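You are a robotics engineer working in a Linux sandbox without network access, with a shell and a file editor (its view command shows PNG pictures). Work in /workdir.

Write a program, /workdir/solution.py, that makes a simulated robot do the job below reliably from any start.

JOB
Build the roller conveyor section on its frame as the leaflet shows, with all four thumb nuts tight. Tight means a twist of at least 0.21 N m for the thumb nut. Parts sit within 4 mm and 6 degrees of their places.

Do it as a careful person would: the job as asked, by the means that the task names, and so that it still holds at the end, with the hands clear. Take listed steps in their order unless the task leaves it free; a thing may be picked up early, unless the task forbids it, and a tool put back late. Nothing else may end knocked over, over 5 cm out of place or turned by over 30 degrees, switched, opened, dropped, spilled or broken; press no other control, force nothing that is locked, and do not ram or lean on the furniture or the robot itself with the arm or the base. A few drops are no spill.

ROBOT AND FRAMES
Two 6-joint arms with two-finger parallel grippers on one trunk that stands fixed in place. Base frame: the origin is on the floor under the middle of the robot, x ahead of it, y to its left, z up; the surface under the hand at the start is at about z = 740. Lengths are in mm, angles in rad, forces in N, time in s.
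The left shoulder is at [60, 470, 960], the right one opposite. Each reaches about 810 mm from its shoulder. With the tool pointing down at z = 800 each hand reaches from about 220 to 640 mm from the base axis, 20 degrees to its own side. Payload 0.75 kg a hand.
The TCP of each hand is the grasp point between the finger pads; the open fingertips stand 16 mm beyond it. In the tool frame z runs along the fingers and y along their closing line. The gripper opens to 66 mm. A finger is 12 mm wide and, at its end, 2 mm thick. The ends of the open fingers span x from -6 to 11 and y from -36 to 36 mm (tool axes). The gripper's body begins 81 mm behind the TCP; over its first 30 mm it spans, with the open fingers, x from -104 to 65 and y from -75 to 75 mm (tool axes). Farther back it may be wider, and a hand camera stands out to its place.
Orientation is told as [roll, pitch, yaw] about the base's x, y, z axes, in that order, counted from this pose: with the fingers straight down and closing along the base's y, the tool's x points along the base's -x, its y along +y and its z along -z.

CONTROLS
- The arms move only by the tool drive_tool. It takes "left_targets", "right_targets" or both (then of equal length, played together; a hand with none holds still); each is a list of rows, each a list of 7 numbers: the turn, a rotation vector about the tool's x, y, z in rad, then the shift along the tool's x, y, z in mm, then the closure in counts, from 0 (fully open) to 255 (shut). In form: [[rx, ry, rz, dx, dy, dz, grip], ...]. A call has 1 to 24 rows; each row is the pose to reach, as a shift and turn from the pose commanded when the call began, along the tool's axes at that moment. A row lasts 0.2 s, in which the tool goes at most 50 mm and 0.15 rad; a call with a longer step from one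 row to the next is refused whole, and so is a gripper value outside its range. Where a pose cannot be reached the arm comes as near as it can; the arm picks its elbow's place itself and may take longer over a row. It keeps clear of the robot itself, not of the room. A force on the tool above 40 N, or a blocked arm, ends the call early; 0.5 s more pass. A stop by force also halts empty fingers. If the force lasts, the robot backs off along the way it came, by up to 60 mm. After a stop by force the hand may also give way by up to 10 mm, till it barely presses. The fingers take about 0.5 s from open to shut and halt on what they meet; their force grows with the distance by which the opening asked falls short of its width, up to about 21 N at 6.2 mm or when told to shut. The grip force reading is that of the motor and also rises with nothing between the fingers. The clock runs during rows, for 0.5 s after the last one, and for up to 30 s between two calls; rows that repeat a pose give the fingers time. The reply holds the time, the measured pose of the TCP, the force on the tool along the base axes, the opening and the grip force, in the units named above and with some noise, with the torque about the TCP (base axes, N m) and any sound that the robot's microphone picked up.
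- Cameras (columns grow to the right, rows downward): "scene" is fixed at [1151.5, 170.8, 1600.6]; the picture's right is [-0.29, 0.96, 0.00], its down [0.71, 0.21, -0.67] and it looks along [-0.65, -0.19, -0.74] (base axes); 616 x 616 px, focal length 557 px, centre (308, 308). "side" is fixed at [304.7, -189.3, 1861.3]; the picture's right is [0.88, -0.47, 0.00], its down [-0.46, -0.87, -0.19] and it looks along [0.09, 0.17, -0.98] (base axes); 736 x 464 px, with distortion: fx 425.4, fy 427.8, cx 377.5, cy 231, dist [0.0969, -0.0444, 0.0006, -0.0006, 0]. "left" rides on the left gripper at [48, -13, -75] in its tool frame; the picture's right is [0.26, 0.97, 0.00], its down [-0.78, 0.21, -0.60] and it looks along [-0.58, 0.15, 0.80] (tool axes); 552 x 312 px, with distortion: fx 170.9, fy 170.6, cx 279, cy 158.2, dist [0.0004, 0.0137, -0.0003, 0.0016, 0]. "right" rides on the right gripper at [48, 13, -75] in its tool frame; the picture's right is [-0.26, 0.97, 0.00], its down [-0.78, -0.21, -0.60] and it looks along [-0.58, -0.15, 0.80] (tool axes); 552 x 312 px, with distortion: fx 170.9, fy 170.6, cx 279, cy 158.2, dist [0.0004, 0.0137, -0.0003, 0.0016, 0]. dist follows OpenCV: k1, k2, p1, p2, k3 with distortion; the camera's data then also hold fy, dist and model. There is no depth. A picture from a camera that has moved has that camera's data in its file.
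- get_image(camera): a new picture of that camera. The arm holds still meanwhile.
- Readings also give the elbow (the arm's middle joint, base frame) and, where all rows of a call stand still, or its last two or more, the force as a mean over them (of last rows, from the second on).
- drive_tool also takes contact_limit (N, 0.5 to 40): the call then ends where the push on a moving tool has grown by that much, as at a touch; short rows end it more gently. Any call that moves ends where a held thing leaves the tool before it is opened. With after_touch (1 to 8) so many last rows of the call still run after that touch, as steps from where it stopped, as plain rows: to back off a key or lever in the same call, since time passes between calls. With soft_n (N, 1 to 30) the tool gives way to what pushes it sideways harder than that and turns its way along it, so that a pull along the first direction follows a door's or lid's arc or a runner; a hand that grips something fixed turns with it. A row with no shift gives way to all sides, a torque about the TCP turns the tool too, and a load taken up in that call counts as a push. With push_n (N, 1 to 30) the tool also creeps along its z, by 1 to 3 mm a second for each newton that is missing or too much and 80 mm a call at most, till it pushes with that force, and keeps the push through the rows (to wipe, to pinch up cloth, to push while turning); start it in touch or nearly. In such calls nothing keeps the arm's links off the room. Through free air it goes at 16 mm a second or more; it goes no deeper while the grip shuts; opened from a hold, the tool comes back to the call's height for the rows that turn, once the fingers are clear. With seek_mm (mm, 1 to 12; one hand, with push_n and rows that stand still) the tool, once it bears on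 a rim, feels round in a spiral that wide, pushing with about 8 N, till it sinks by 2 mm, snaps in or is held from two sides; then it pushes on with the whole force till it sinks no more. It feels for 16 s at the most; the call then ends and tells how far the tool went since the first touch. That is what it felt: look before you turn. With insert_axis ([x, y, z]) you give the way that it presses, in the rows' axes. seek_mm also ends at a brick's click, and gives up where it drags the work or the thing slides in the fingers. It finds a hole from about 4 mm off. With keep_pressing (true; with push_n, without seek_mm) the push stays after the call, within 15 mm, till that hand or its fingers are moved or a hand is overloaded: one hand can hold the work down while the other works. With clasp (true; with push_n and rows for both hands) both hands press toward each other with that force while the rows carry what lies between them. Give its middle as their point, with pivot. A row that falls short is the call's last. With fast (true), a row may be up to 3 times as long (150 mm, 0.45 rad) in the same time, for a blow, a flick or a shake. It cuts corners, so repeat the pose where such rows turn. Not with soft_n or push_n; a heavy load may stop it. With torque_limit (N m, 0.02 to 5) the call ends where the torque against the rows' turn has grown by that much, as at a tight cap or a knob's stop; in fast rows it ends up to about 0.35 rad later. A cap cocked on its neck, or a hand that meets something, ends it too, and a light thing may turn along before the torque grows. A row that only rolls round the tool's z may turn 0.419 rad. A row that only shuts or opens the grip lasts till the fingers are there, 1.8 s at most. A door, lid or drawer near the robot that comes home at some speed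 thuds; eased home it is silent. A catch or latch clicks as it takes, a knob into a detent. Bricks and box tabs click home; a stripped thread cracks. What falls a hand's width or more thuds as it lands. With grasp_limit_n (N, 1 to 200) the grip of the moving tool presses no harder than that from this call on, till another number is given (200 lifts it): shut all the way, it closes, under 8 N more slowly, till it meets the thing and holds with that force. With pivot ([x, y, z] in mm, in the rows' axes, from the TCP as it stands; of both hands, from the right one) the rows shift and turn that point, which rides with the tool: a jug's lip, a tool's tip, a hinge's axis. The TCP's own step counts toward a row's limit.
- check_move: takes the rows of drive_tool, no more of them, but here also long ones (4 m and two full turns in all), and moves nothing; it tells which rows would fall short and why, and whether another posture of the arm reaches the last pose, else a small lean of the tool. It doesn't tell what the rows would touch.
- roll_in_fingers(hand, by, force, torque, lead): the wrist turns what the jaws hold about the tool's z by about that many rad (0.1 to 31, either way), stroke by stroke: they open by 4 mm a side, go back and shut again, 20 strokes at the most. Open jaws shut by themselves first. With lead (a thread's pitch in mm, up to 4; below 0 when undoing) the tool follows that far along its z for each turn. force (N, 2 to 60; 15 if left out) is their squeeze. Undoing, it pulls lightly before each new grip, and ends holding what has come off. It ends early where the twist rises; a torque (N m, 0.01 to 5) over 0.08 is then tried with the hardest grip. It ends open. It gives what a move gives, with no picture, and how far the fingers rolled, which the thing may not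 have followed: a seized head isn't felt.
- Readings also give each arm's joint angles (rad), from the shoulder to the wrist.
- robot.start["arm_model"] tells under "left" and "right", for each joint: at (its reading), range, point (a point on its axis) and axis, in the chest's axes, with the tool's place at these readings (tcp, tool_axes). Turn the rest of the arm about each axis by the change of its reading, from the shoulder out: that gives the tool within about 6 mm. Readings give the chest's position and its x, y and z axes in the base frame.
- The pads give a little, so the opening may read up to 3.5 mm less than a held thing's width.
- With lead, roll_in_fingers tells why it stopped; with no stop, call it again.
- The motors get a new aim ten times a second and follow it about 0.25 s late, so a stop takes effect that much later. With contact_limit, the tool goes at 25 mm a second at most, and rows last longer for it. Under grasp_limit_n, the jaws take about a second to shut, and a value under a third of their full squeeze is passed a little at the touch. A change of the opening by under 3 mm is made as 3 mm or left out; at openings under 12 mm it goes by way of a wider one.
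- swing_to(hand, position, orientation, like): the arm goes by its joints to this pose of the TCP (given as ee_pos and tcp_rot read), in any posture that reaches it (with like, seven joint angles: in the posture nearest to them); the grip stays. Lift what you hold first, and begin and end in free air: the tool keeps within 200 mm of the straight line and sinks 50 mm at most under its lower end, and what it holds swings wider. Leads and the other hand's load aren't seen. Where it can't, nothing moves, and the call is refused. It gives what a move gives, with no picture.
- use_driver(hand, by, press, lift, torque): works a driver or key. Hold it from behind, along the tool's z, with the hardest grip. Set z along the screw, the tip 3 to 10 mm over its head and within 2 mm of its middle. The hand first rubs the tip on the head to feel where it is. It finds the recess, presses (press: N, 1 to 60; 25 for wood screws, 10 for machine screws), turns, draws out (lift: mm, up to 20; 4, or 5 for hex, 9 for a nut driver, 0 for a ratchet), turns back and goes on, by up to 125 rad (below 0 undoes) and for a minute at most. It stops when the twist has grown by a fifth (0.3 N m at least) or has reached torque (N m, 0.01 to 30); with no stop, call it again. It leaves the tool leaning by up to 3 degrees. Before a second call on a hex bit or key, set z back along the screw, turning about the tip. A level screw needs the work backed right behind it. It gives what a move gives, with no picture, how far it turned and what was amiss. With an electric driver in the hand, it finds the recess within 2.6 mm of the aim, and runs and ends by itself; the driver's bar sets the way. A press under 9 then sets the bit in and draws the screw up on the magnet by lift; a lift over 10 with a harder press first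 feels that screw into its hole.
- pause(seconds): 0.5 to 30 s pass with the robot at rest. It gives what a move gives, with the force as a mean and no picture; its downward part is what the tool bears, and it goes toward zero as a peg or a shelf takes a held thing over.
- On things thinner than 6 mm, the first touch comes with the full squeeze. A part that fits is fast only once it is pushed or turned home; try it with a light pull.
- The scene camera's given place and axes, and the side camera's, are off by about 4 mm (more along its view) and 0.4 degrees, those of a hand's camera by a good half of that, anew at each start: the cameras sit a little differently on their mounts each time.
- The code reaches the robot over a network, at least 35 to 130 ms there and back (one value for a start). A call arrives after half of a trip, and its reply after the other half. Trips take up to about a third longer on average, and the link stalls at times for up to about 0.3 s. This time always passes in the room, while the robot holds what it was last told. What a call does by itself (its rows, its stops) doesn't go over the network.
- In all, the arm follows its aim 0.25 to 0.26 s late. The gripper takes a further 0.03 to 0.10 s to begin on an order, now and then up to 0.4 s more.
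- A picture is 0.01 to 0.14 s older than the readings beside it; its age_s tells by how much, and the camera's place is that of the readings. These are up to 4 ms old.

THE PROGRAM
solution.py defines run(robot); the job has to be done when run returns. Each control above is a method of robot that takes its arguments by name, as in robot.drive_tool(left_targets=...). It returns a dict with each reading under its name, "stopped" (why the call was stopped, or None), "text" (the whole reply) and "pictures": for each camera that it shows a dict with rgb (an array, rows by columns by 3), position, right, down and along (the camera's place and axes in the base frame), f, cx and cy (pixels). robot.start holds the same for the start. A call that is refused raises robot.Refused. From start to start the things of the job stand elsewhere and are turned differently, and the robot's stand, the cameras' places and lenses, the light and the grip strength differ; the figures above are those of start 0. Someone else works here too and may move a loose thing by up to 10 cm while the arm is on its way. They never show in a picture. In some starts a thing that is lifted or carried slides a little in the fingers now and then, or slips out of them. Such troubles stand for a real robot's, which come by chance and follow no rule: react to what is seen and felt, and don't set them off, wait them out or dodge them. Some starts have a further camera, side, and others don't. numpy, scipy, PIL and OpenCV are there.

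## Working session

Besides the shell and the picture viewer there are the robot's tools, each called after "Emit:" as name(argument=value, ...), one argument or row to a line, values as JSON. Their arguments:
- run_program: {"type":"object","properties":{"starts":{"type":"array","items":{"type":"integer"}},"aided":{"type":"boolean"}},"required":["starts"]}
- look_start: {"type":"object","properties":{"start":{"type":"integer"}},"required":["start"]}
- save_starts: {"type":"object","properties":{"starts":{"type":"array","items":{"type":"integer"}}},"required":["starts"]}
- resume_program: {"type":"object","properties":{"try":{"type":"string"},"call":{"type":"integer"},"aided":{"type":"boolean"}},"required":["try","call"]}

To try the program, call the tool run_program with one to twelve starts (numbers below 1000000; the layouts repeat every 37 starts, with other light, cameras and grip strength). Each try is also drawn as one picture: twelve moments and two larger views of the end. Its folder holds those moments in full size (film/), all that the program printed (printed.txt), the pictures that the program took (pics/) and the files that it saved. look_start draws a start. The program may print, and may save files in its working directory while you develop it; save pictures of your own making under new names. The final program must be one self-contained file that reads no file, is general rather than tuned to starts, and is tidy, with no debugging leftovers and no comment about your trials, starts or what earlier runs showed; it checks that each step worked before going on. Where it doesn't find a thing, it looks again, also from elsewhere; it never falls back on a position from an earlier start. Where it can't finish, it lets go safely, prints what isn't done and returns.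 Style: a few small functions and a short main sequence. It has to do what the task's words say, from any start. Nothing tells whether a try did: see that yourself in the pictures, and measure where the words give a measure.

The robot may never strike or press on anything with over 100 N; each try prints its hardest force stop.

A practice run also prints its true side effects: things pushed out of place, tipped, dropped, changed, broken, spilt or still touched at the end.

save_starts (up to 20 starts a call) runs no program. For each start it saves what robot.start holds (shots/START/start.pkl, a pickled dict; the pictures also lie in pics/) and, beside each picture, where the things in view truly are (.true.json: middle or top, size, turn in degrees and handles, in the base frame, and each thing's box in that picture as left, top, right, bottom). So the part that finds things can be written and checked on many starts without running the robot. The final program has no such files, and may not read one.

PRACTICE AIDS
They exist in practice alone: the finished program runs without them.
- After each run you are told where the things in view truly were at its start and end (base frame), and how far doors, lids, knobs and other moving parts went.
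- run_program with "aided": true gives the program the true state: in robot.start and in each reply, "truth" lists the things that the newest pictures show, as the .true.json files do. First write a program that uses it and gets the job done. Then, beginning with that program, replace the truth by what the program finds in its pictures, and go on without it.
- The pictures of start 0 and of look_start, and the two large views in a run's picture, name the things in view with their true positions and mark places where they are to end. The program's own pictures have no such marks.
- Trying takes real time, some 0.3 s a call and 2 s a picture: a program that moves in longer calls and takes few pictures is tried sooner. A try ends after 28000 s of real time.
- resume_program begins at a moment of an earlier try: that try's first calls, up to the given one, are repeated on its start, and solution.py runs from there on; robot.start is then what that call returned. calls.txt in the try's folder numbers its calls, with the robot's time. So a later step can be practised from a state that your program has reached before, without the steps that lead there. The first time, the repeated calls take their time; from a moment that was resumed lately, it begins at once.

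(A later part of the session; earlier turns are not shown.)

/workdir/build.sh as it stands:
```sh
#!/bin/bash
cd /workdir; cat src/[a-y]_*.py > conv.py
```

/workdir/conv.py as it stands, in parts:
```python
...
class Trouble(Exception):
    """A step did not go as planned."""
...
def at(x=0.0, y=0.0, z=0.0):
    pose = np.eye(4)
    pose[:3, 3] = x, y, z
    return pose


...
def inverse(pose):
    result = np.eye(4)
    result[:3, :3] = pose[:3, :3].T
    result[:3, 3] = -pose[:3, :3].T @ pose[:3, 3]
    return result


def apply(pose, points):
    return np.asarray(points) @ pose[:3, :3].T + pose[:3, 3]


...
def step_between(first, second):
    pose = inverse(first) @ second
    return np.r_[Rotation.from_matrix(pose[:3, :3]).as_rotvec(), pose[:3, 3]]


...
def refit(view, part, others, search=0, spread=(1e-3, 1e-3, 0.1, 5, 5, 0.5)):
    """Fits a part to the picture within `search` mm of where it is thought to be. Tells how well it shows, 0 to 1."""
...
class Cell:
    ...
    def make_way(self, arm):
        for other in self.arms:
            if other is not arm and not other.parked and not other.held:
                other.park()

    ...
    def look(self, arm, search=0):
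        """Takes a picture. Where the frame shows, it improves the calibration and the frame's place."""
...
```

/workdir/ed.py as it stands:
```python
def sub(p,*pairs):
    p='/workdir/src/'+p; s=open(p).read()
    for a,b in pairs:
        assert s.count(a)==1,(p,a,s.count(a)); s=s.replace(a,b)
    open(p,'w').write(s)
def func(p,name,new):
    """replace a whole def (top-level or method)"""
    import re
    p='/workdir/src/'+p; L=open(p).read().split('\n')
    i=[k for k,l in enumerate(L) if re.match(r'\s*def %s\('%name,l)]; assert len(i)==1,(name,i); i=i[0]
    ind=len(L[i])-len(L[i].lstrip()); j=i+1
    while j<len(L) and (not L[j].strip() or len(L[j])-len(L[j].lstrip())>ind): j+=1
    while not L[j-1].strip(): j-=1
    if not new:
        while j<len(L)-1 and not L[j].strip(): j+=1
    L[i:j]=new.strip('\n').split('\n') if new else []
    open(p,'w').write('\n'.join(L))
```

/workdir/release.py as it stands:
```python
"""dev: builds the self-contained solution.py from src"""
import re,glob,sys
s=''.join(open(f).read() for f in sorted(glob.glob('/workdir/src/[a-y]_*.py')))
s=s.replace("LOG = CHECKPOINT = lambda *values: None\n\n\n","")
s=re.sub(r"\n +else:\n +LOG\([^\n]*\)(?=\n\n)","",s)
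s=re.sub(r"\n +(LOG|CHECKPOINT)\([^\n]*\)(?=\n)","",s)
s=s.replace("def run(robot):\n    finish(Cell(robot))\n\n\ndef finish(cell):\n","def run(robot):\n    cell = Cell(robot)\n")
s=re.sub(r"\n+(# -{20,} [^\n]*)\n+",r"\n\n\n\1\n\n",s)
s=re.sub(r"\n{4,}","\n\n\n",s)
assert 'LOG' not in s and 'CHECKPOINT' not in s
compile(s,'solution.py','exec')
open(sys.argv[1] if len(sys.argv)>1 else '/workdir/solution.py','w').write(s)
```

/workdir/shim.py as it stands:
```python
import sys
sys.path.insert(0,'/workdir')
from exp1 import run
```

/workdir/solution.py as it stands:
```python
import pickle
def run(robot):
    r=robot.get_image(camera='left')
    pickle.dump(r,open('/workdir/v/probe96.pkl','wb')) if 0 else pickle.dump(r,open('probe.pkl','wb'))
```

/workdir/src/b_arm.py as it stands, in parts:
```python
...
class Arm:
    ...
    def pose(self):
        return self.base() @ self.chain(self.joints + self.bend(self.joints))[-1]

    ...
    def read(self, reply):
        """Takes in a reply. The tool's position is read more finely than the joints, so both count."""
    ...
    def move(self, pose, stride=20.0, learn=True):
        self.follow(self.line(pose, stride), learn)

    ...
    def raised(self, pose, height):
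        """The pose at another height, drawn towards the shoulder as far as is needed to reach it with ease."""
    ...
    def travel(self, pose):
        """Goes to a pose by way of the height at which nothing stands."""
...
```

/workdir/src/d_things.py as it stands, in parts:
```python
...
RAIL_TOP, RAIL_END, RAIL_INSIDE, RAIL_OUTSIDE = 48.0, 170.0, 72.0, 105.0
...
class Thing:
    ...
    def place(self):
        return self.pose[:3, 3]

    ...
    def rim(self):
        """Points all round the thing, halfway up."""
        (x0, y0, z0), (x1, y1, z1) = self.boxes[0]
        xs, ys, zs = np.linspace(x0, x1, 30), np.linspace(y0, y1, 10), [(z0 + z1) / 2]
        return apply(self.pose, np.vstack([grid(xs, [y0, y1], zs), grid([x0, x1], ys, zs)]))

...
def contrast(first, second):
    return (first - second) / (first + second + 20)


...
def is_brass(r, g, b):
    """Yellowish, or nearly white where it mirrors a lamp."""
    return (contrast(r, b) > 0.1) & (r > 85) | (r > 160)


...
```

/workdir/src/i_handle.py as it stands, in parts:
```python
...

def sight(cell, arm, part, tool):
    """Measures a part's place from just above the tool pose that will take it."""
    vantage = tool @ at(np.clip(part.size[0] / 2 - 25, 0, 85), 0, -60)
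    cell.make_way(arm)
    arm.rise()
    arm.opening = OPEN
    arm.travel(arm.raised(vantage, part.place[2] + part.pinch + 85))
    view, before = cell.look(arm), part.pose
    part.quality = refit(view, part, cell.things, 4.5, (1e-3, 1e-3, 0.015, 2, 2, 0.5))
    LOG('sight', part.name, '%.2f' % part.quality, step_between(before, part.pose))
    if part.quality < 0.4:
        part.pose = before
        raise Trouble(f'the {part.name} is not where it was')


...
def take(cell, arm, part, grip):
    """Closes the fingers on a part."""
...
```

```bash
cd /workdir && cat > /tmp/e.py <<'E'
from ed import *
sub('d_things.py',('''    """Yellowish, or nearly white where it mirrors a lamp."""
    return (contrast(r, b) > 0.1) & (r > 85) | (r > 160)''','''    """Yellowish; brown in the shade, and nearly white where it mirrors a lamp."""
    return (contrast(r, b) > 0.1) & (r > 85) | (contrast(r, b) > 0.33) | (r > 160)'''))
func('i_handle.py','sight','''def sight(cell, arm, part, tool):
    """Measures a part's place from just above the tool pose that will take it, or else from a little aside."""
    vantage, before = tool @ at(np.clip(part.size[0] / 2 - 25, 0, 85), 0, -60), part.pose
    cell.make_way(arm)
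    arm.rise()
    arm.opening = OPEN
    for aside, rise, needed in ((0, 85, 0.4), (25, 110, 0.25)):
        arm.travel(arm.raised(vantage @ at(aside), part.place[2] + part.pinch + rise))
        quality = refit(cell.look(arm), part, cell.things, 4.5, (1e-3, 1e-3, 0.015, 2, 2, 0.5))
        LOG('sight', part.name, '%.2f' % quality, step_between(before, part.pose))
        if quality > needed:
            return
        part.pose = before
    raise Trouble(f'the {part.name} is not where it was')''')
func('i_handle.py','pick','''def draw_out(cell, arm, part):
    """Draws a part that lies under the rim of a rail out from there."""
    x, y, _ = apply(inverse(cell.frame.pose), part.rim()).T
    under = x[(abs(y) < RAIL_END + 2) & (abs(x) > RAIL_INSIDE + 5) & (abs(x) < RAIL_OUTSIDE + 2)]
    if len(under):
        way = np.sign(under[0]) * (RAIL_OUTSIDE + 6 - abs(under).min()) * cell.frame.pose[:2, 0]
        LOG('draw out', way)
        arm.move(at(*way, 3) @ arm.pose, stride=5, learn=False)


def pick(cell, arm, part, grip):
    """Takes a part and lifts it clear."""
    take(cell, arm, part, grip)
    if part.seat is None:
        draw_out(cell, arm, part)
    part.origin, part.seat, part.bound_for = (at(*(arm.pose @ arm.grip - part.pose)[:2, 3]) @ part.pose, part.seat, arm.pose), None, None
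    arm.move(at(z=part.entry + 12) @ arm.pose, stride=8, learn=False)''')
E
grep -n "origin" src/*.py; grep -n "quality" src/*.py
```

```text
src/a_geom.py:70:    rotation, origin = pose[:3, :3], pose[:3, 3]
src/a_geom.py:71:    return np.c_[twists[:, :3] @ rotation, (twists[:, 3:] + np.cross(twists[:, :3], origin)) @ rotation]
src/d_things.py:138:    """The card that leans back on its easel. Its origin is the middle of its lower edge, and x points behind it."""
src/d_things.py:180:    """A part to be fitted. It has its origin in its middle, and the fingers close along its y axis."""
src/d_things.py:196:        self.origin = None    # its pose and seat and the tool's pose when it was last picked up
src/i_handle.py:66:    part.origin, part.seat, part.bound_for = (part.pose, part.seat, arm.pose), None, None
src/i_handle.py:155:    part.origin = part.pose, None, arm.pose
src/m_main.py:5:    pose, seat, _ = arm.held.origin
src/m_main.py:15:    _, arm.held.seat, tool = arm.held.origin
src/d_things.py:198:        self.quality = self.doubt = 0.0
src/e_find.py:76:    """The loose parts of a kind that a picture shows, each with the quality of its sighting."""
src/e_find.py:79:        part.quality = refit(view, part, [frame], 9) * on_table(view, part, frame) / (1 + (part.doubt / part.leeway) ** 4)
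src/e_find.py:80:    return [part for part in found if part.quality > 0.3]
src/g_cell.py:175:            for part in sorted(found, key=lambda part: -part.quality):
src/g_cell.py:208:        quality = refit(view, part, self.things, 0, (0.02, 0.02, 0.03, 2, 2, 2))
src/g_cell.py:210:        LOG('seated', part.name, '%.2f' % quality, miss, self.frame.place[:2])
src/g_cell.py:211:        return view.shows_frame and quality > 0.35 and np.linalg.norm(miss[3:]) < 4
src/i_handle.py:28:    part.quality = refit(view, part, cell.things, 4.5, (1e-3, 1e-3, 0.015, 2, 2, 0.5))
src/i_handle.py:29:    LOG('sight', part.name, '%.2f' % part.quality, step_between(before, part.pose))
src/i_handle.py:30:    if part.quality < 0.4:
src/i_handle.py:37:    quality = refit(cell.picture(arm), part, cell.things, 0, (1e-3, 1e-3, 0.015, 2, 2, 0.5))
src/i_handle.py:38:    LOG('still', part.name, '%.2f' % quality, step_between(before, part.pose))
src/i_handle.py:40:    return quality > 0.2
```

```bash
cd /workdir && python3 - <<'E'
s=open('/tmp/e.py').read()
s=s.replace("(at(*(arm.pose @ arm.grip - part.pose)[:2, 3]) @ part.pose, part.seat, arm.pose)","(part.pose, part.seat, arm.pose)")
s=s.replace("""        arm.move(at(*way, 3) @ arm.pose, stride=5, learn=False)
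""","""        arm.move(at(*way, 3) @ arm.pose, stride=5, learn=False)
        part.pose = at(*way) @ part.pose
""")
open('/tmp/e.py','w').write(s)
E
python3 /tmp/e.py; ./build.sh; python3 - <<'E'
import glob,re,collections,numpy as np
Q=collections.defaultdict(list)
for f in sorted(glob.glob('/workdir/runs/0[45]*/log.txt')):
    if f<'/workdir/runs/047': continue
    for l in open(f):
        m=re.match(r'\d+ (still|sight|seated) ([a-z ]+) (\d\.\d\d)',l)
        if m: Q[m[1],m[2]].append(float(m[3]))
for k in sorted(Q):
    q=np.sort(Q[k]); print(k,len(q),'zeros',(q==0).sum(),q[q>0][:12],np.median(q))
E
```

```text
('seated', 'brake roller') 248 zeros 0 [0.38 0.41 0.43 0.44 0.44 0.45 0.45 0.45 0.45 0.45 0.45 0.47] 0.705
('seated', 'end stop') 118 zeros 0 [0.47 0.47 0.53 0.55 0.58 0.59 0.6  0.61 0.63 0.65 0.66 0.66] 0.76
('seated', 'guide bar') 233 zeros 11 [0.06 0.9  0.91 0.91 0.91 0.92 0.92 0.92 0.92 0.92 0.92 0.92] 0.98
('seated', 'steel roller') 532 zeros 47 [0.5  0.52 0.52 0.52 0.53 0.53 0.56 0.57 0.59 0.59 0.59 0.61] 0.83
('seated', 'thumb nut') 512 zeros 75 [0.04 0.04 0.05 0.06 0.07 0.07 0.07 0.07 0.08 0.08 0.09 0.15] 0.75
('sight', 'brake roller') 107 zeros 0 [0.63 0.64 0.65 0.65 0.66 0.66 0.67 0.67 0.74 0.75 0.75 0.76] 0.8
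('sight', 'end stop') 49 zeros 0 [0.6  0.63 0.64 0.65 0.65 0.65 0.66 0.67 0.68 0.7  0.7  0.7 ] 0.76
('sight', 'guide bar') 102 zeros 1 [0.6  0.83 0.88 0.89 0.9  0.9  0.9  0.91 0.92 0.92 0.92 0.92] 1.0
('sight', 'steel roller') 189 zeros 0 [0.5  0.52 0.55 0.59 0.59 0.61 0.64 0.64 0.64 0.64 0.64 0.64] 0.75
('sight', 'thumb nut') 399 zeros 0 [0.24 0.25 0.27 0.28 0.3  0.32 0.34 0.36 0.37 0.47 0.49 0.53] 0.71
('still', 'brake roller') 107 zeros 0 [0.73 0.74 0.76 0.81 0.83 0.87 0.91 0.92 0.92 0.93 0.94 0.94] 0.98
('still', 'end stop') 49 zeros 0 [0.6  0.62 0.63 0.68 0.71 0.71 0.72 0.72 0.72 0.73 0.73 0.74] 0.8
('still', 'guide bar') 101 zeros 1 [0.6  0.63 0.9  0.91 0.91 0.93 0.94 0.96 0.96 0.97 0.97 0.97] 1.0
('still', 'steel roller') 189 zeros 0 [0.43 0.43 0.43 0.57 0.62 0.64 0.64 0.67 0.71 0.73 0.73 0.73] 1.0
('still', 'thumb nut') 390 zeros 12 [0.11 0.14 0.47 0.49 0.49 0.49 0.49 0.49 0.49 0.49 0.49 0.49] 0.57
```

```bash
cd /workdir && sed -i 's/    return quality > 0.2$/    return quality > 0.12/' src/i_handle.py && ./build.sh && cp shim.py solution.py && sed -i "s|^RESUME=.*|RESUME=['058_start96/s118.pkl']; STOP=True|" exp1.py
```

```text
(no output)
```

Emit:
resume_program(
  try="058_start96",
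  call=118,
)

```text
start 96: the program ran to its end; ended at 416 s after 114 calls; force stops 0; side effects: none; picture: runs/060_start96/film.png
truly, at the start (base frame, mm): steel roller middle [343.0, 345.0, 761.0], turned 0.0 degrees; steel roller middle [451.0, 345.0, 761.0], turned 180.0 degrees; steel roller middle [499.0, 345.0, 761.0], turned 0.0 degrees; brake roller middle [395.0, 345.0, 761.0], turned 0.0 degrees; steel roller middle [603.0, 345.0, 761.0], turned 0.0 degrees; brake roller middle [551.0, 345.0, 761.0], turned 0.0 degrees; end stop middle [520.0, -315.0, 789.0], turned -90.0 degrees; guide bar middle [547.0, -433.0, 748.0], turned 162.0 degrees; guide bar middle [500.0, -231.0, 748.0], turned -4.0 degrees; thumb nut middle [325.0, 56.0, 748.0], turned 147.0 degrees; thumb nut middle [302.0, 115.0, 748.0], turned 61.0 degrees; thumb nut middle [353.0, -32.0, 748.0], turned -174.0 degrees; thumb nut middle [342.0, -171.0, 748.0], turned -167.0 degrees; conveyor frame middle [500.0, 50.0, 777.0], turned -90.0 degrees
truly, at the end (base frame, mm): steel roller middle [343.0, 345.0, 761.0], turned 0.0 degrees; steel roller middle [451.0, 345.0, 761.0], turned 180.0 degrees; steel roller middle [499.0, 345.0, 761.0], turned 0.0 degrees; brake roller middle [395.0, 345.0, 761.0], turned 0.0 degrees; steel roller middle [603.0, 345.0, 761.0], turned 0.0 degrees; brake roller middle [551.0, 345.0, 761.0], turned 0.0 degrees; end stop middle [520.0, -315.0, 789.0], turned -90.0 degrees; guide bar middle [547.0, -433.0, 748.0], turned 162.0 degrees; guide bar middle [500.0, -231.0, 748.0], turned -4.0 degrees; thumb nut middle [425.0, 576.0, 748.0], turned -139.0 degrees; thumb nut middle [439.0, 486.0, 748.0], turned 139.0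 degrees; thumb nut middle [353.0, -333.0, 748.0], turned -158.0 degrees; thumb nut middle [431.0, -493.0, 748.0], turned 148.0 degrees; conveyor frame middle [385.0, 88.0, 777.0], turned -90.0 degrees
calls 232 cpu 8
```

```bash
cd /workdir && cut -c1-150 runs/060_start96/log.txt; sed -n 1,18p runs/060_start96/forces.txt | cut -c1-100
```

```text
118 move thumb nut [388.9  85.3 748.5] [435.  490.  748.5] left 7.33
122 sight thumb nut 0.53 [ 0.   0.   0.   0.1  1.1 -0. ]
129 still thumb nut 0.42 [-0.   0.  -0.   0.2  0.1  0. ]
133 draw out [-14.9  -0.1]
144 move thumb nut [325.4  57.9 748.5] [425.  580.  748.5] left 0.85
149 sight thumb nut 0.65 [-0.   0.   0.  -0.2  0.2 -0.1]
152 still thumb nut 0.58 [ 0.   0.   0.   0.1 -0.3 -0.1]
174 move thumb nut [353.6 -30.2 748.5] [ 355.  -330.   748.5] right 1.04
179 sight thumb nut 0.83 [-0.   0.   0.  -0.   0.2 -0. ]
182 still thumb nut 0.61 [-0.  -0.   0.  -0.1 -0.4 -0. ]
220 slide [385.  90.] [ 0.   0.  -0.2 -0.4 -0.5  0. ] (32.90 32.90)
119 swing r 0 p [ 300. -478. 1025.] F [ 8. -0.  4.] M [ 0.1  0.2 -0. ] w 45.9 q [-0.06 -0.36  2.06  
120 drive l 17 p [357.  87. 912.] F [-5. 10.  0.] M [ 0. -0.  0.] w 65.9 q [ 1.04  0.37  1.62 -0.39 
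121 drive l 5 p [357.  88. 833.] F [ 1. -2.  4.] M [0.2 0.1 0.1] w 65.9 q [ 1.04  0.5   1.7  -0.47  
123 drive l 3 p [360.  89. 809.] F [ 1. -2.  5.] M [0.2 0.1 0.1] w 45.9 q [ 1.03  0.55  1.71 -0.5   
124 drive l 5 p [369.  88. 787.] F [-5.  7.  4.] M [0.2 0.1 0.1] w 45.9 q [ 1.02  0.61  1.69 -0.54  
125 drive l 2 p [369.  90. 785.] F [ 4. -6. -1.] M [0.2 0.  0.1] w 45.9 q [ 1.02  0.61  1.7  -0.54  
126 drive l 2 p [370.  89. 786.] F [-3.  5. -1.] M [-0.1  0.   0. ] w 45.9 q [ 1.02  0.61  1.7  -0.5
127 drive l 2 p [369.  89. 786.] F [-3.  3. -2.] M [-0.2 -0.1 -0.1] w 45.9 q [ 1.02  0.61  1.7  -0.5
128 drive l 2 p [372.  90. 786.] F [-0. -1.  3.] M [0.2 0.1 0.1] w 45.9 q [ 1.01  0.61  1.7  -0.54  
130 drive l 5 p [385.  89. 760.] F [-5.  8.  4.] M [0.2 0.1 0.1] w 45.9 q [ 0.99  0.69  1.65 -0.56  
131 drive l 2 p [384.  88. 760.] F [ 6. -9. -7.] M [-0. -0. -0.] w 45.9 q [ 0.99  0.69  1.66 -0.56  
132 drive l 2 p [384.  90. 759.] F [ 4. -8. -2.] M [0.2 0.  0.1] w 45.9 q [ 0.99  0.69  1.66 -0.57  
133 drive l 3 p [384.  91. 759.] F [-2.  2.  1.] M [-0.2  0.  -0.1] w 28.9 q [ 0.99  0.69  1.66 -0.5
134 drive l 5 p [370.  91. 762.] F [  6. -10.  -6.] M [0.2 0.  0.1] w 28.9 q [ 1.02  0.66  1.7  -0.5
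135 drive l 4 p [369.  90. 785.] F [ 5. -8. -7.] M [-0.2 -0.1 -0.1] w 28.9 q [ 1.02  0.61  1.71 -0.5
136 drive l 8 p [369.  89. 911.] F [-0.  1. -6.] M [-0.2 -0.1 -0.1] w 28.9 q [ 1.02  0.38  1.61 -0.3
137 drive l 19 p [433. 485. 912.] F [-9.  1. -0.] M [-0.  -0.2 -0.1] w 28.9 q [ 0.16  0.13  1.97 -0.
138 drive l 8 p [432. 485. 792.] F [ 2. -0.  4.] M [0.1 0.2 0.1] w 28.9 q [ 0.16  0.4   2.07 -0.6   
```

```bash
cd /workdir && for f in runs/0[2-5]*/log.txt; do d=$(dirname $f); grep -e 'FIT' -e ' move ' -e 'left the tool' -e 'slipped' -e ' slide ' -e 'still' $f | grep -B2 -e 'STOP.*left the tool' -e 'has slipped' | grep -v '^--' | cut -c1-48 | tr '\n' ';' | sed "s|^|$(basename $d) |;s|$|\n|"; done | cut -c1-330; grep -l 'left the tool' runs/05[4]*/printed.txt
```

```text
038_start39 609 FIT thumb nut [  89. -110.] right 2.2 0.00 [;615 still thumb nut 0.58 [-0.   0.   0.   0.3 -0;646 TROUBLE the thumb nut has slipped from the f;
038_start42 407 FIT guide bar [-89.   0.] right 7.9 -7.00 [-;414 still guide bar 1.00 [ 0.  -0.  -0.1  0.   0;417 STOP drive_tool stopped in row 6 (right hand;841 FIT thumb nut [ 89. 110.] left 2.3 0.00 [ 0.;848 still thumb nut 0.61 [ 0.   0.   0.  -0.  -0;884 TROUBLE the thumb nut has slipped from the f;
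040_start38 351 FIT end stop [   0. -152.] right 1.9 7.00 [ ;358 still end stop 0.76 [ 0.   0.   0.4 -1.2  0.;361 STOP drive_tool stopped in row 7 (right hand;
040_start42 390 FIT guide bar [-89.   0.] right 7.3 0.00 [-8;397 still guide bar 0.99 [ 0.   0.  -0.  -0.3 -0;401 STOP drive_tool stopped in row 7 (right hand;
040_start46 926 FIT thumb nut [ 89. 110.] left 3.3 0.00 [ 0.;933 still thumb nut 0.56 [ 0.  -0.  -0.  -0.2  0;978 STOP drive_tool stopped in row 9 (left hand);
045_start44 717 FIT thumb nut [-89. 110.] left 2.2 0.00 [ 0.;727 still thumb nut 0.62 [ 0.   0.   0.   0.  -0;779 STOP drive_tool stopped in row 8 (left hand);790 TROUBLE the thumb nut has slipped from the f;829 FIT thumb nut [-89. 110.] left 2.1 0.00 [ 0.;836 still thumb nut 0.65 [ 0.   0.   0.  -0.3  0;841 STOP drive_tool stop
049_start63 379 FIT end stop [   0. -152.] right 0.6 0.00 [ ;387 still end stop 0.84 [ 0.   0.   0.1 -1.8  0.;391 STOP drive_tool stopped in row 6 (right hand;562 FIT thumb nut [ -89. -110.] right 2.2 0.00 [;571 still thumb nut 0.53 [-0.  -0.  -0.  -0.3  0;597 STOP drive_tool stopped in row 8 (right hand;
049_start66 531 FIT guide bar [89.  0.] right 11.4 25.00 [ 5;538 still guide bar 1.00 [ 0.  -0.  -0.   0.5 -0;569 STOP drive_tool stopped in row 6 (right hand;
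049_start67 501 FIT guide bar [-89.   0.] right 6.6 0.00 [-8;509 still guide bar 0.97 [ 0.  -0.  -0.   0.2  0;574 STOP drive_tool stopped in row 8 (right hand;574 TROUBLE the arms were stopped: stopped in ro;631 STOP drive_tool stopped in row 13 (right han;
050_start67 497 FIT guide bar [-89.   0.] right 6.6 0.00 [-8;505 still guide bar 0.99 [ 0.  -0.   0.   0.2  0;512 STOP drive_tool stopped in row 5 (right hand;555 FIT guide bar [-89.   0.] right 6.6 0.00 [-8;565 still guide bar 0.99 [ 0.   0.   0.  -0.4 -0;624 STOP drive_tool stopped in row 10 (right han;
051_start69 338 FIT end stop [   0. -152.] right 0.8 0.00 [ ;347 still end stop 0.62 [-0.   0.   0.1 -0.2  0.;350 STOP drive_tool stopped in row 8 (right hand;
051_start73 421 FIT guide bar [-89.   0.] right 6.4 0.00 [-8;429 still guide bar 1.00 [ 0.   0.  -0.1  0.3 -0;474 STOP drive_tool stopped in row 9 (right hand;
051_start78 455 FIT guide bar [-89.   0.] right 6.7 0.00 [-8;462 still guide bar 1.00 [ 0.   0.  -0.   0.2 -0;506 STOP drive_tool stopped in row 9 (right hand;
051_start89 442 FIT guide bar [89.  0.] right 14.4 30.00 [ 5;451 still guide bar 1.00 [ 0.  -0.   0.   0.7 -0;455 STOP drive_tool stopped in row 6 (right hand;
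055_start76 483 FIT guide bar [-89.   0.] right 6.4 0.00 [-8;490 still guide bar 0.94 [ 0.  -0.  -0.  -0.5 -0;494 STOP drive_tool stopped in row 5 (right hand;
058_start95 465 FIT guide bar [-89.   0.] right 7.0 0.00 [-8;475 still guide bar 1.00 [ 0.   0.   0.1  0.1  0;479 STOP drive_tool stopped in row 6 (right hand;
runs/054_start75/printed.txt
runs/054_start79/printed.txt
runs/054_start85/printed.txt
```

```bash
cd /workdir && sed -i "s|^RESUME=.*|RESUME=None; STOP=False|" exp1.py && python3 release.py rel_b.py && cp shim.py solution.py
```

```text
(no output)
```

Emit:
run_program(
  starts=[104,105,106,107,108,109,110,111,112,113,114,115],
)

```text
start 104: the program ran to its end; ended at 1511 s after 914 calls; force stops 0; side effects: none; picture: runs/061_start104/film.png
truly, at the start (base frame, mm): steel roller middle [393.0, 245.0, 761.0], turned 0.0 degrees; steel roller middle [501.0, 245.0, 761.0], turned 180.0 degrees; steel roller middle [549.0, 245.0, 761.0], turned 0.0 degrees; brake roller middle [445.0, 245.0, 761.0], turned 0.0 degrees; steel roller middle [653.0, 245.0, 761.0], turned 0.0 degrees; brake roller middle [601.0, 245.0, 761.0], turned 0.0 degrees; end stop middle [570.0, -415.0, 789.0], turned -90.0 degrees; guide bar middle [540.0, -265.0, 748.0], turned 3.0 degrees; guide bar middle [582.0, -347.0, 748.0], turned -9.0 degrees; thumb nut middle [372.0, 97.0, 748.0], turned -21.0 degrees; thumb nut middle [326.0, -136.0, 748.0], turned 81.0 degrees; thumb nut middle [363.0, -72.0, 748.0], turned 35.0 degrees; thumb nut middle [349.0, -218.0, 748.0], turned 1.0 degrees; conveyor frame middle [550.0, -50.0, 777.0], turned -90.0 degrees
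truly, at the end (base frame, mm): steel roller middle [548.0, -14.0, 780.0], turned 90.0 degrees; steel roller middle [548.0, 36.0, 780.0], turned -90.0 degrees; steel roller middle [548.0, -114.0, 780.0], turned -90.0 degrees; brake roller middle [547.0, -164.0, 780.0], turned 90.0 degrees; steel roller middle [547.0, 86.0, 780.0], turned -90.0 degrees; brake roller middle [547.0, -64.0, 780.0], turned 90.0 degrees; end stop middle [549.0, -200.0, 791.0], turned -90.0 degrees; guide bar middle [459.0, -48.0, 796.0], turned -90.0 degrees; guide bar middle [637.0, -48.0, 796.0], turned -90.0 degrees; thumb nut middle [458.0, 61.0, 812.0], turned 102.0 degrees; thumb nut middle [636.0, -158.0, 812.0], turned -147.0 degrees; thumb nut middle [636.0, 62.0, 812.0], turned 136.0 degrees; thumb nut middle [458.0, -159.0, 812.0], turned 144.0 degrees
calls 914 cpu 70

start 105: the program ran to its end; ended at 1802 s after 1024 calls; force stops 0; side effects: none; picture: runs/061_start105/film.png
truly, at the start (base frame, mm): steel roller middle [343.0, 395.0, 761.0], turned 0.0 degrees; steel roller middle [451.0, 395.0, 761.0], turned 180.0 degrees; steel roller middle [499.0, 395.0, 761.0], turned 0.0 degrees; brake roller middle [395.0, 395.0, 761.0], turned 0.0 degrees; steel roller middle [603.0, 395.0, 761.0], turned 0.0 degrees; brake roller middle [551.0, 395.0, 761.0], turned 0.0 degrees; end stop middle [520.0, -265.0, 789.0], turned -90.0 degrees; guide bar middle [418.0, -136.0, 748.0], turned 177.0 degrees; guide bar middle [420.0, -201.0, 748.0], turned -3.0 degrees; thumb nut middle [310.0, 153.0, 748.0], turned 135.0 degrees; thumb nut middle [638.0, 63.0, 748.0], turned -89.0 degrees; thumb nut middle [359.0, -7.0, 748.0], turned -49.0 degrees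; thumb nut middle [292.0, -79.0, 748.0], turned 164.0 degrees; conveyor frame middle [500.0, 100.0, 777.0], turned -90.0 degrees
truly, at the end (base frame, mm): steel roller middle [499.0, 233.0, 780.0], turned 90.0 degrees; steel roller middle [499.0, 134.0, 780.0], turned -90.0 degrees; steel roller middle [498.0, 34.0, 780.0], turned 90.0 degrees; brake roller middle [499.0, 83.0, 780.0], turned 90.0 degrees; steel roller middle [499.0, 184.0, 780.0], turned 90.0 degrees; brake roller middle [496.0, -16.0, 780.0], turned 90.0 degrees; end stop middle [496.0, -53.0, 791.0], turned -91.0 degrees; guide bar middle [588.0, 100.0, 796.0], turned -90.0 degrees; guide bar middle [409.0, 100.0, 796.0], turned -90.0 degrees; thumb nut middle [409.0, 210.0, 812.0], turned -95.0 degrees; thumb nut middle [587.0, 209.0, 812.0], turned 155.0 degrees; thumb nut middle [586.0, -11.0, 812.0], turned 112.0 degrees; thumb nut middle [408.0, -10.0, 812.0], turned -55.0 degrees
Setback: the guide bar has been moved
Setback: the right arm was stopped: stopped in row 6 (right hand): the held thing left the tool; the commanded pose is now the measured one
calls 1024 cpu 95

start 106: the program ran to its end; ended at 1449 s after 869 calls; force stops 0; side effects: none; picture: runs/061_start106/film.png
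truly, at the start (base frame, mm): steel roller middle [393.0, 295.0, 761.0], turned 0.0 degrees; steel roller middle [501.0, 295.0, 761.0], turned 180.0 degrees; steel roller middle [549.0, 295.0, 761.0], turned 0.0 degrees; brake roller middle [445.0, 295.0, 761.0], turned 0.0 degrees; steel roller middle [653.0, 295.0, 761.0], turned 0.0 degrees; brake roller middle [601.0, 295.0, 761.0], turned 0.0 degrees; end stop middle [570.0, -365.0, 789.0], turned -90.0 degrees; guide bar middle [497.0, -241.0, 748.0], turned -4.0 degrees; guide bar middle [524.0, -468.0, 748.0], turned -174.0 degrees; thumb nut middle [383.0, 21.0, 748.0], turned -82.0 degrees; thumb nut middle [312.0, -144.0, 748.0], turned 133.0 degrees; thumb nut middle [364.0, 149.0, 748.0], turned -28.0 degrees; thumb nut middle [411.0, -312.0, 748.0], turned 180.0 degrees; conveyor frame middle [550.0, 0.0, 777.0], turned -90.0 degrees
truly, at the end (base frame, mm): steel roller middle [548.0, 37.0, 780.0], turned 90.0 degrees; steel roller middle [550.0, 87.0, 780.0], turned -90.0 degrees; steel roller middle [547.0, -62.0, 780.0], turned -90.0 degrees; brake roller middle [547.0, -112.0, 780.0], turned -90.0 degrees; steel roller middle [549.0, 138.0, 780.0], turned -90.0 degrees; brake roller middle [548.0, -13.0, 780.0], turned 90.0 degrees; end stop middle [547.0, -149.0, 791.0], turned -90.0 degrees; guide bar middle [459.0, 3.0, 796.0], turned -90.0 degrees; guide bar middle [637.0, 3.0, 796.0], turned 90.0 degrees; thumb nut middle [637.0, 113.0, 812.0], turned 81.0 degrees; thumb nut middle [637.0, -107.0, 812.0], turned -140.0 degrees; thumb nut middle [459.0, 113.0, 812.0], turned 93.0 degrees; thumb nut middle [459.0, -107.0, 812.0], turned -64.0 degrees
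calls 869 cpu 66

start 107: the program ran to its end; ended at 1478 s after 894 calls; force stops 0; side effects: none; picture: runs/061_start107/film.png
truly, at the start (base frame, mm): steel roller middle [393.0, 295.0, 761.0], turned 0.0 degrees; steel roller middle [501.0, 295.0, 761.0], turned 180.0 degrees; steel roller middle [549.0, 295.0, 761.0], turned 0.0 degrees; brake roller middle [445.0, 295.0, 761.0], turned 0.0 degrees; steel roller middle [653.0, 295.0, 761.0], turned 0.0 degrees; brake roller middle [601.0, 295.0, 761.0], turned 0.0 degrees; end stop middle [570.0, -365.0, 789.0], turned -90.0 degrees; guide bar middle [581.0, -473.0, 748.0], turned -178.0 degrees; guide bar middle [497.0, -269.0, 748.0], turned 162.0 degrees; thumb nut middle [350.0, 27.0, 748.0], turned -162.0 degrees; thumb nut middle [404.0, -64.0, 748.0], turned -136.0 degrees; thumb nut middle [337.0, 209.0, 748.0], turned -92.0 degrees; thumb nut middle [345.0, -79.0, 748.0], turned 59.0 degrees; conveyor frame middle [550.0, 0.0, 777.0], turned -90.0 degrees
truly, at the end (base frame, mm): steel roller middle [547.0, 33.0, 780.0], turned 90.0 degrees; steel roller middle [547.0, 83.0, 780.0], turned -90.0 degrees; steel roller middle [548.0, -67.0, 780.0], turned 90.0 degrees; brake roller middle [545.0, -116.0, 780.0], turned -90.0 degrees; steel roller middle [548.0, 134.0, 780.0], turned -90.0 degrees; brake roller middle [546.0, -17.0, 780.0], turned 90.0 degrees; end stop middle [547.0, -153.0, 791.0], turned -90.0 degrees; guide bar middle [636.0, -1.0, 796.0], turned 90.0 degrees; guide bar middle [458.0, 0.0, 796.0], turned 90.0 degrees; thumb nut middle [636.0, 109.0, 812.0], turned -7.0 degrees; thumb nut middle [635.0, -111.0, 812.0], turned 7.0 degrees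; thumb nut middle [458.0, 109.0, 812.0], turned 45.0 degrees; thumb nut middle [457.0, -111.0, 812.0], turned -169.0 degrees
calls 894 cpu 67

start 108: the program ran to its end; ended at 1490 s after 894 calls; force stops 0; side effects: none; picture: runs/061_start108/film.png
truly, at the start (base frame, mm): steel roller middle [343.0, 295.0, 761.0], turned 0.0 degrees; steel roller middle [451.0, 295.0, 761.0], turned 180.0 degrees; steel roller middle [499.0, 295.0, 761.0], turned 0.0 degrees; brake roller middle [395.0, 295.0, 761.0], turned 0.0 degrees; steel roller middle [603.0, 295.0, 761.0], turned 0.0 degrees; brake roller middle [551.0, 295.0, 761.0], turned 0.0 degrees; end stop middle [520.0, -365.0, 789.0], turned -90.0 degrees; guide bar middle [487.0, -228.0, 748.0], turned 0.0 degrees; guide bar middle [504.0, -307.0, 748.0], turned -8.0 degrees; thumb nut middle [342.0, -58.0, 748.0], turned 9.0 degrees; thumb nut middle [335.0, -111.0, 748.0], turned -178.0 degrees; thumb nut middle [357.0, 56.0, 748.0], turned 47.0 degrees; thumb nut middle [642.0, -94.0, 748.0], turned -94.0 degrees; conveyor frame middle [500.0, 0.0, 777.0], turned -90.0 degrees
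truly, at the end (base frame, mm): steel roller middle [498.0, 34.0, 780.0], turned 90.0 degrees; steel roller middle [499.0, 84.0, 780.0], turned -90.0 degrees; steel roller middle [499.0, -66.0, 780.0], turned 90.0 degrees; brake roller middle [499.0, -115.0, 780.0], turned -90.0 degrees; steel roller middle [498.0, 134.0, 780.0], turned 90.0 degrees; brake roller middle [498.0, -16.0, 780.0], turned 90.0 degrees; end stop middle [499.0, -152.0, 791.0], turned -90.0 degrees; guide bar middle [410.0, -1.0, 796.0], turned -90.0 degrees; guide bar middle [588.0, 1.0, 796.0], turned -90.0 degrees; thumb nut middle [587.0, 110.0, 812.0], turned 116.0 degrees; thumb nut middle [588.0, -110.0, 812.0], turned -22.0 degrees; thumb nut middle [409.0, 110.0, 812.0], turned 138.0 degrees; thumb nut middle [410.0, -110.0, 812.0], turned 143.0 degrees
calls 894 cpu 67

start 109: the program ran to its end; ended at 1532 s after 915 calls; force stops 0; side effects: none; picture: runs/061_start109/film.png
truly, at the start (base frame, mm): steel roller middle [393.0, 345.0, 761.0], turned 0.0 degrees; steel roller middle [501.0, 345.0, 761.0], turned 180.0 degrees; steel roller middle [549.0, 345.0, 761.0], turned 0.0 degrees; brake roller middle [445.0, 345.0, 761.0], turned 0.0 degrees; steel roller middle [653.0, 345.0, 761.0], turned 0.0 degrees; brake roller middle [601.0, 345.0, 761.0], turned 0.0 degrees; end stop middle [570.0, -315.0, 789.0], turned -90.0 degrees; guide bar middle [594.0, -388.0, 748.0], turned 4.0 degrees; guide bar middle [617.0, -221.0, 748.0], turned -21.0 degrees; thumb nut middle [324.0, -20.0, 748.0], turned -124.0 degrees; thumb nut middle [411.0, 93.0, 748.0], turned -105.0 degrees; thumb nut middle [347.0, 88.0, 748.0], turned 39.0 degrees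; thumb nut middle [360.0, -181.0, 748.0], turned -148.0 degrees; conveyor frame middle [550.0, 50.0, 777.0], turned -90.0 degrees
truly, at the end (base frame, mm): steel roller middle [549.0, 84.0, 780.0], turned 90.0 degrees; steel roller middle [550.0, 134.0, 780.0], turned -90.0 degrees; steel roller middle [548.0, -16.0, 780.0], turned 90.0 degrees; brake roller middle [547.0, -66.0, 780.0], turned 90.0 degrees; steel roller middle [550.0, 185.0, 780.0], turned -90.0 degrees; brake roller middle [548.0, 34.0, 780.0], turned 90.0 degrees; end stop middle [548.0, -103.0, 791.0], turned -90.0 degrees; guide bar middle [638.0, 50.0, 796.0], turned -90.0 degrees; guide bar middle [460.0, 51.0, 796.0], turned 90.0 degrees; thumb nut middle [637.0, -60.0, 812.0], turned -11.0 degrees; thumb nut middle [459.0, 160.0, 812.0], turned 2.0 degrees; thumb nut middle [637.0, 160.0, 812.0], turned 140.0 degrees; thumb nut middle [459.0, -60.0, 812.0], turned 21.0 degrees
Setback: the thumb nut has been moved
calls 915 cpu 79

start 110: the program ran to its end; ended at 1536 s after 906 calls; force stops 0; side effects: none; picture: runs/061_start110/film.png
truly, at the start (base frame, mm): steel roller middle [393.0, 245.0, 761.0], turned 0.0 degrees; steel roller middle [501.0, 245.0, 761.0], turned 180.0 degrees; steel roller middle [549.0, 245.0, 761.0], turned 0.0 degrees; brake roller middle [445.0, 245.0, 761.0], turned 0.0 degrees; steel roller middle [653.0, 245.0, 761.0], turned 0.0 degrees; brake roller middle [601.0, 245.0, 761.0], turned 0.0 degrees; end stop middle [570.0, -415.0, 789.0], turned -90.0 degrees; guide bar middle [540.0, -276.0, 748.0], turned 0.0 degrees; guide bar middle [533.0, -347.0, 748.0], turned 2.0 degrees; thumb nut middle [346.0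, 58.0, 748.0], turned -3.0 degrees; thumb nut middle [336.0, -138.0, 748.0], turned -76.0 degrees; thumb nut middle [403.0, 15.0, 748.0], turned 46.0 degrees; thumb nut middle [396.0, -193.0, 748.0], turned 99.0 degrees; conveyor frame middle [550.0, -50.0, 777.0], turned -90.0 degrees
truly, at the end (base frame, mm): steel roller middle [548.0, -13.0, 780.0], turned 90.0 degrees; steel roller middle [547.0, 37.0, 780.0], turned -89.0 degrees; steel roller middle [549.0, -113.0, 780.0], turned -90.0 degrees; brake roller middle [551.0, -163.0, 780.0], turned 90.0 degrees; steel roller middle [548.0, 87.0, 780.0], turned -89.0 degrees; brake roller middle [548.0, -63.0, 780.0], turned 90.0 degrees; end stop middle [550.0, -200.0, 791.0], turned -90.0 degrees; guide bar middle [461.0, -48.0, 796.0], turned -90.0 degrees; guide bar middle [639.0, -47.0, 796.0], turned -90.0 degrees; thumb nut middle [459.0, 61.0, 812.0], turned 129.0 degrees; thumb nut middle [639.0, -157.0, 812.0], turned 54.0 degrees; thumb nut middle [637.0, 63.0, 812.0], turned 171.0 degrees; thumb nut middle [461.0, -159.0, 812.0], turned -99.0 degrees
calls 906 cpu 71

start 111: the program ran to its end; ended at 1447 s after 815 calls; force stops 0; side effects: none; picture: runs/061_start111/film.png
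truly, at the start (base frame, mm): steel roller middle [343.0, 345.0, 761.0], turned 0.0 degrees; steel roller middle [451.0, 345.0, 761.0], turned 180.0 degrees; steel roller middle [499.0, 345.0, 761.0], turned 0.0 degrees; brake roller middle [395.0, 345.0, 761.0], turned 0.0 degrees; steel roller middle [603.0, 345.0, 761.0], turned 0.0 degrees; brake roller middle [551.0, 345.0, 761.0], turned 0.0 degrees; end stop middle [520.0, -315.0, 789.0], turned -90.0 degrees; guide bar middle [720.0, -232.0, 748.0], turned 3.0 degrees; guide bar middle [557.0, -414.0, 748.0], turned -177.0 degrees; thumb nut middle [339.0, 141.0, 748.0], turned 167.0 degrees; thumb nut middle [344.0, -85.0, 748.0], turned 42.0 degrees; thumb nut middle [286.0, 61.0, 748.0], turned 13.0 degrees; thumb nut middle [343.0, 204.0, 748.0], turned -88.0 degrees; conveyor frame middle [500.0, 50.0, 777.0], turned -90.0 degrees
truly, at the end (base frame, mm): steel roller middle [496.0, 83.0, 780.0], turned 90.0 degrees; steel roller middle [495.0, 134.0, 780.0], turned -90.0 degrees; steel roller middle [494.0, -17.0, 780.0], turned 90.0 degrees; brake roller middle [494.0, -67.0, 780.0], turned 90.0 degrees; steel roller middle [496.0, 184.0, 780.0], turned 90.0 degrees; brake roller middle [496.0, 33.0, 780.0], turned 90.0 degrees; end stop middle [495.0, -103.0, 791.0], turned -91.0 degrees; guide bar middle [585.0, 50.0, 796.0], turned 90.0 degrees; guide bar middle [408.0, 50.0, 796.0], turned 90.0 degrees; thumb nut middle [585.0, 159.0, 812.0], turned -50.0 degrees; thumb nut middle [407.0, -61.0, 812.0], turned -170.0 degrees; thumb nut middle [585.0, -61.0, 812.0], turned 124.0 degrees; thumb nut middle [407.0, 159.0, 812.0], turned 38.0 degrees
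calls 815 cpu 64

start 112: the program ran to its end; ended at 1773 s after 1055 calls; force stops 0; side effects: none; picture: runs/061_start112/film.png
truly, at the start (base frame, mm): steel roller middle [443.0, 345.0, 761.0], turned 0.0 degrees; steel roller middle [551.0, 345.0, 761.0], turned 180.0 degrees; steel roller middle [599.0, 345.0, 761.0], turned 0.0 degrees; brake roller middle [495.0, 345.0, 761.0], turned 0.0 degrees; steel roller middle [703.0, 345.0, 761.0], turned 0.0 degrees; brake roller middle [651.0, 345.0, 761.0], turned 0.0 degrees; end stop middle [620.0, -315.0, 789.0], turned -90.0 degrees; guide bar middle [607.0, -439.0, 748.0], turned -15.0 degrees; guide bar middle [591.0, -230.0, 748.0], turned 3.0 degrees; thumb nut middle [454.0, 165.0, 748.0], turned -177.0 degrees; thumb nut middle [385.0, 358.0, 748.0], turned -147.0 degrees; thumb nut middle [432.0, -16.0, 748.0], turned 138.0 degrees; thumb nut middle [401.0, 149.0, 748.0], turned -158.0 degrees; conveyor frame middle [600.0, 50.0, 777.0], turned -90.0 degrees
truly, at the end (base frame, mm): steel roller middle [599.0, 85.0, 780.0], turned 90.0 degrees; steel roller middle [599.0, 136.0, 780.0], turned -90.0 degrees; steel roller middle [599.0, -15.0, 780.0], turned 90.0 degrees; brake roller middle [599.0, -64.0, 780.0], turned -90.0 degrees; steel roller middle [598.0, 186.0, 780.0], turned -90.0 degrees; brake roller middle [597.0, 36.0, 780.0], turned -90.0 degrees; end stop middle [599.0, -101.0, 791.0], turned -90.0 degrees; guide bar middle [687.0, 52.0, 796.0], turned -90.0 degrees; guide bar middle [510.0, 51.0, 796.0], turned -90.0 degrees; thumb nut middle [687.0, 161.0, 812.0], turned -62.0 degrees; thumb nut middle [509.0, 160.0, 812.0], turned -54.0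 degrees; thumb nut middle [509.0, -60.0, 812.0], turned -8.0 degrees; thumb nut middle [687.0, -59.0, 812.0], turned -52.0 degrees
Setback: the thumb nut has been moved
Setback: the right arm was stopped: stopped in row 5 (right hand): the held thing left the tool; the commanded pose is now the measured one
calls 1055 cpu 97

start 113: the program ran to its end; ended at 1615 s after 977 calls; force stops 0; side effects: none; picture: runs/061_start113/film.png
truly, at the start (base frame, mm): steel roller middle [393.0, 245.0, 761.0], turned 0.0 degrees; steel roller middle [501.0, 245.0, 761.0], turned 180.0 degrees; steel roller middle [549.0, 245.0, 761.0], turned 0.0 degrees; brake roller middle [445.0, 245.0, 761.0], turned 0.0 degrees; steel roller middle [653.0, 245.0, 761.0], turned 0.0 degrees; brake roller middle [601.0, 245.0, 761.0], turned 0.0 degrees; end stop middle [570.0, -415.0, 789.0], turned -90.0 degrees; guide bar middle [544.0, -286.0, 748.0], turned -1.0 degrees; guide bar middle [544.0, -354.0, 748.0], turned -177.0 degrees; thumb nut middle [333.0, 242.0, 748.0], turned 37.0 degrees; thumb nut middle [383.0, -22.0, 748.0], turned -139.0 degrees; thumb nut middle [403.0, -176.0, 748.0], turned -146.0 degrees; thumb nut middle [340.0, -199.0, 748.0], turned -173.0 degrees; conveyor frame middle [550.0, -50.0, 777.0], turned -90.0 degrees
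truly, at the end (base frame, mm): steel roller middle [547.0, -15.0, 780.0], turned 90.0 degrees; steel roller middle [548.0, 35.0, 780.0], turned -90.0 degrees; steel roller middle [546.0, -115.0, 780.0], turned -90.0 degrees; brake roller middle [549.0, -165.0, 780.0], turned 90.0 degrees; steel roller middle [548.0, 85.0, 780.0], turned -90.0 degrees; brake roller middle [546.0, -64.0, 780.0], turned -90.0 degrees; end stop middle [548.0, -202.0, 791.0], turned -90.0 degrees; guide bar middle [459.0, -49.0, 796.0], turned -90.0 degrees; guide bar middle [637.0, -49.0, 796.0], turned 90.0 degrees; thumb nut middle [459.0, 60.0, 812.0], turned 157.0 degrees; thumb nut middle [637.0, 61.0, 812.0], turned 66.0 degrees; thumb nut middle [637.0, -159.0, 812.0], turned -5.0 degrees; thumb nut middle [459.0, -160.0, 812.0], turned -36.0 degrees
Setback: the guide bar has been moved
calls 977 cpu 83

start 114: the program ran to its end; ended at 1499 s after 873 calls; force stops 0; side effects: none; picture: runs/061_start114/film.png
truly, at the start (base frame, mm): steel roller middle [343.0, 345.0, 761.0], turned 0.0 degrees; steel roller middle [451.0, 345.0, 761.0], turned 180.0 degrees; steel roller middle [499.0, 345.0, 761.0], turned 0.0 degrees; brake roller middle [395.0, 345.0, 761.0], turned 0.0 degrees; steel roller middle [603.0, 345.0, 761.0], turned 0.0 degrees; brake roller middle [551.0, 345.0, 761.0], turned 0.0 degrees; end stop middle [520.0, -315.0, 789.0], turned -90.0 degrees; guide bar middle [459.0, -168.0, 748.0], turned -1.0 degrees; guide bar middle [584.0, -268.0, 748.0], turned 0.0 degrees; thumb nut middle [349.0, -114.0, 748.0], turned -140.0 degrees; thumb nut middle [327.0, 179.0, 748.0], turned -138.0 degrees; thumb nut middle [347.0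, 64.0, 748.0], turned 86.0 degrees; thumb nut middle [298.0, -25.0, 748.0], turned -43.0 degrees; conveyor frame middle [500.0, 50.0, 777.0], turned -90.0 degrees
truly, at the end (base frame, mm): steel roller middle [498.0, 83.0, 780.0], turned 90.0 degrees; steel roller middle [497.0, 133.0, 780.0], turned -90.0 degrees; steel roller middle [495.0, -17.0, 780.0], turned 90.0 degrees; brake roller middle [496.0, -67.0, 780.0], turned 90.0 degrees; steel roller middle [498.0, 183.0, 780.0], turned 90.0 degrees; brake roller middle [496.0, 33.0, 780.0], turned 90.0 degrees; end stop middle [495.0, -104.0, 791.0], turned -91.0 degrees; guide bar middle [408.0, 49.0, 796.0], turned -90.0 degrees; guide bar middle [586.0, 48.0, 796.0], turned -90.0 degrees; thumb nut middle [585.0, -62.0, 812.0], turned 6.0 degrees; thumb nut middle [408.0, 159.0, 812.0], turned -14.0 degrees; thumb nut middle [586.0, 158.0, 812.0], turned -126.0 degrees; thumb nut middle [407.0, -61.0, 812.0], turned 85.0 degrees
calls 873 cpu 63

start 115: the program ran to its end; ended at 1626 s after 963 calls; force stops 0; side effects: none; picture: runs/061_start115/film.png
truly, at the start (base frame, mm): steel roller middle [443.0, 245.0, 761.0], turned 0.0 degrees; steel roller middle [551.0, 245.0, 761.0], turned 180.0 degrees; steel roller middle [599.0, 245.0, 761.0], turned 0.0 degrees; brake roller middle [495.0, 245.0, 761.0], turned 0.0 degrees; steel roller middle [703.0, 245.0, 761.0], turned 0.0 degrees; brake roller middle [651.0, 245.0, 761.0], turned 0.0 degrees; end stop middle [620.0, -415.0, 789.0], turned -90.0 degrees; guide bar middle [590.0, -257.0, 748.0], turned 1.0 degrees; guide bar middle [639.0, -369.0, 748.0], turned -3.0 degrees; thumb nut middle [429.0,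 -57.0, 748.0], turned 66.0 degrees; thumb nut middle [412.0, 32.0, 748.0], turned 92.0 degrees; thumb nut middle [394.0, 102.0, 748.0], turned 81.0 degrees; thumb nut middle [407.0, -186.0, 748.0], turned -11.0 degrees; conveyor frame middle [600.0, -50.0, 777.0], turned -90.0 degrees
truly, at the end (base frame, mm): steel roller middle [597.0, -12.0, 780.0], turned -89.0 degrees; steel roller middle [596.0, 38.0, 780.0], turned -89.0 degrees; steel roller middle [598.0, -112.0, 780.0], turned -89.0 degrees; brake roller middle [597.0, -63.0, 780.0], turned 91.0 degrees; steel roller middle [596.0, 88.0, 780.0], turned -89.0 degrees; brake roller middle [599.0, -162.0, 780.0], turned -90.0 degrees; end stop middle [600.0, -199.0, 791.0], turned -90.0 degrees; guide bar middle [509.0, -48.0, 796.0], turned -89.0 degrees; guide bar middle [687.0, -46.0, 796.0], turned 90.0 degrees; thumb nut middle [688.0, -156.0, 812.0], turned -171.0 degrees; thumb nut middle [686.0, 64.0, 812.0], turned -118.0 degrees; thumb nut middle [508.0, 62.0, 812.0], turned -148.0 degrees; thumb nut middle [510.0, -158.0, 812.0], turned 139.0 degrees
calls 963 cpu 81
```

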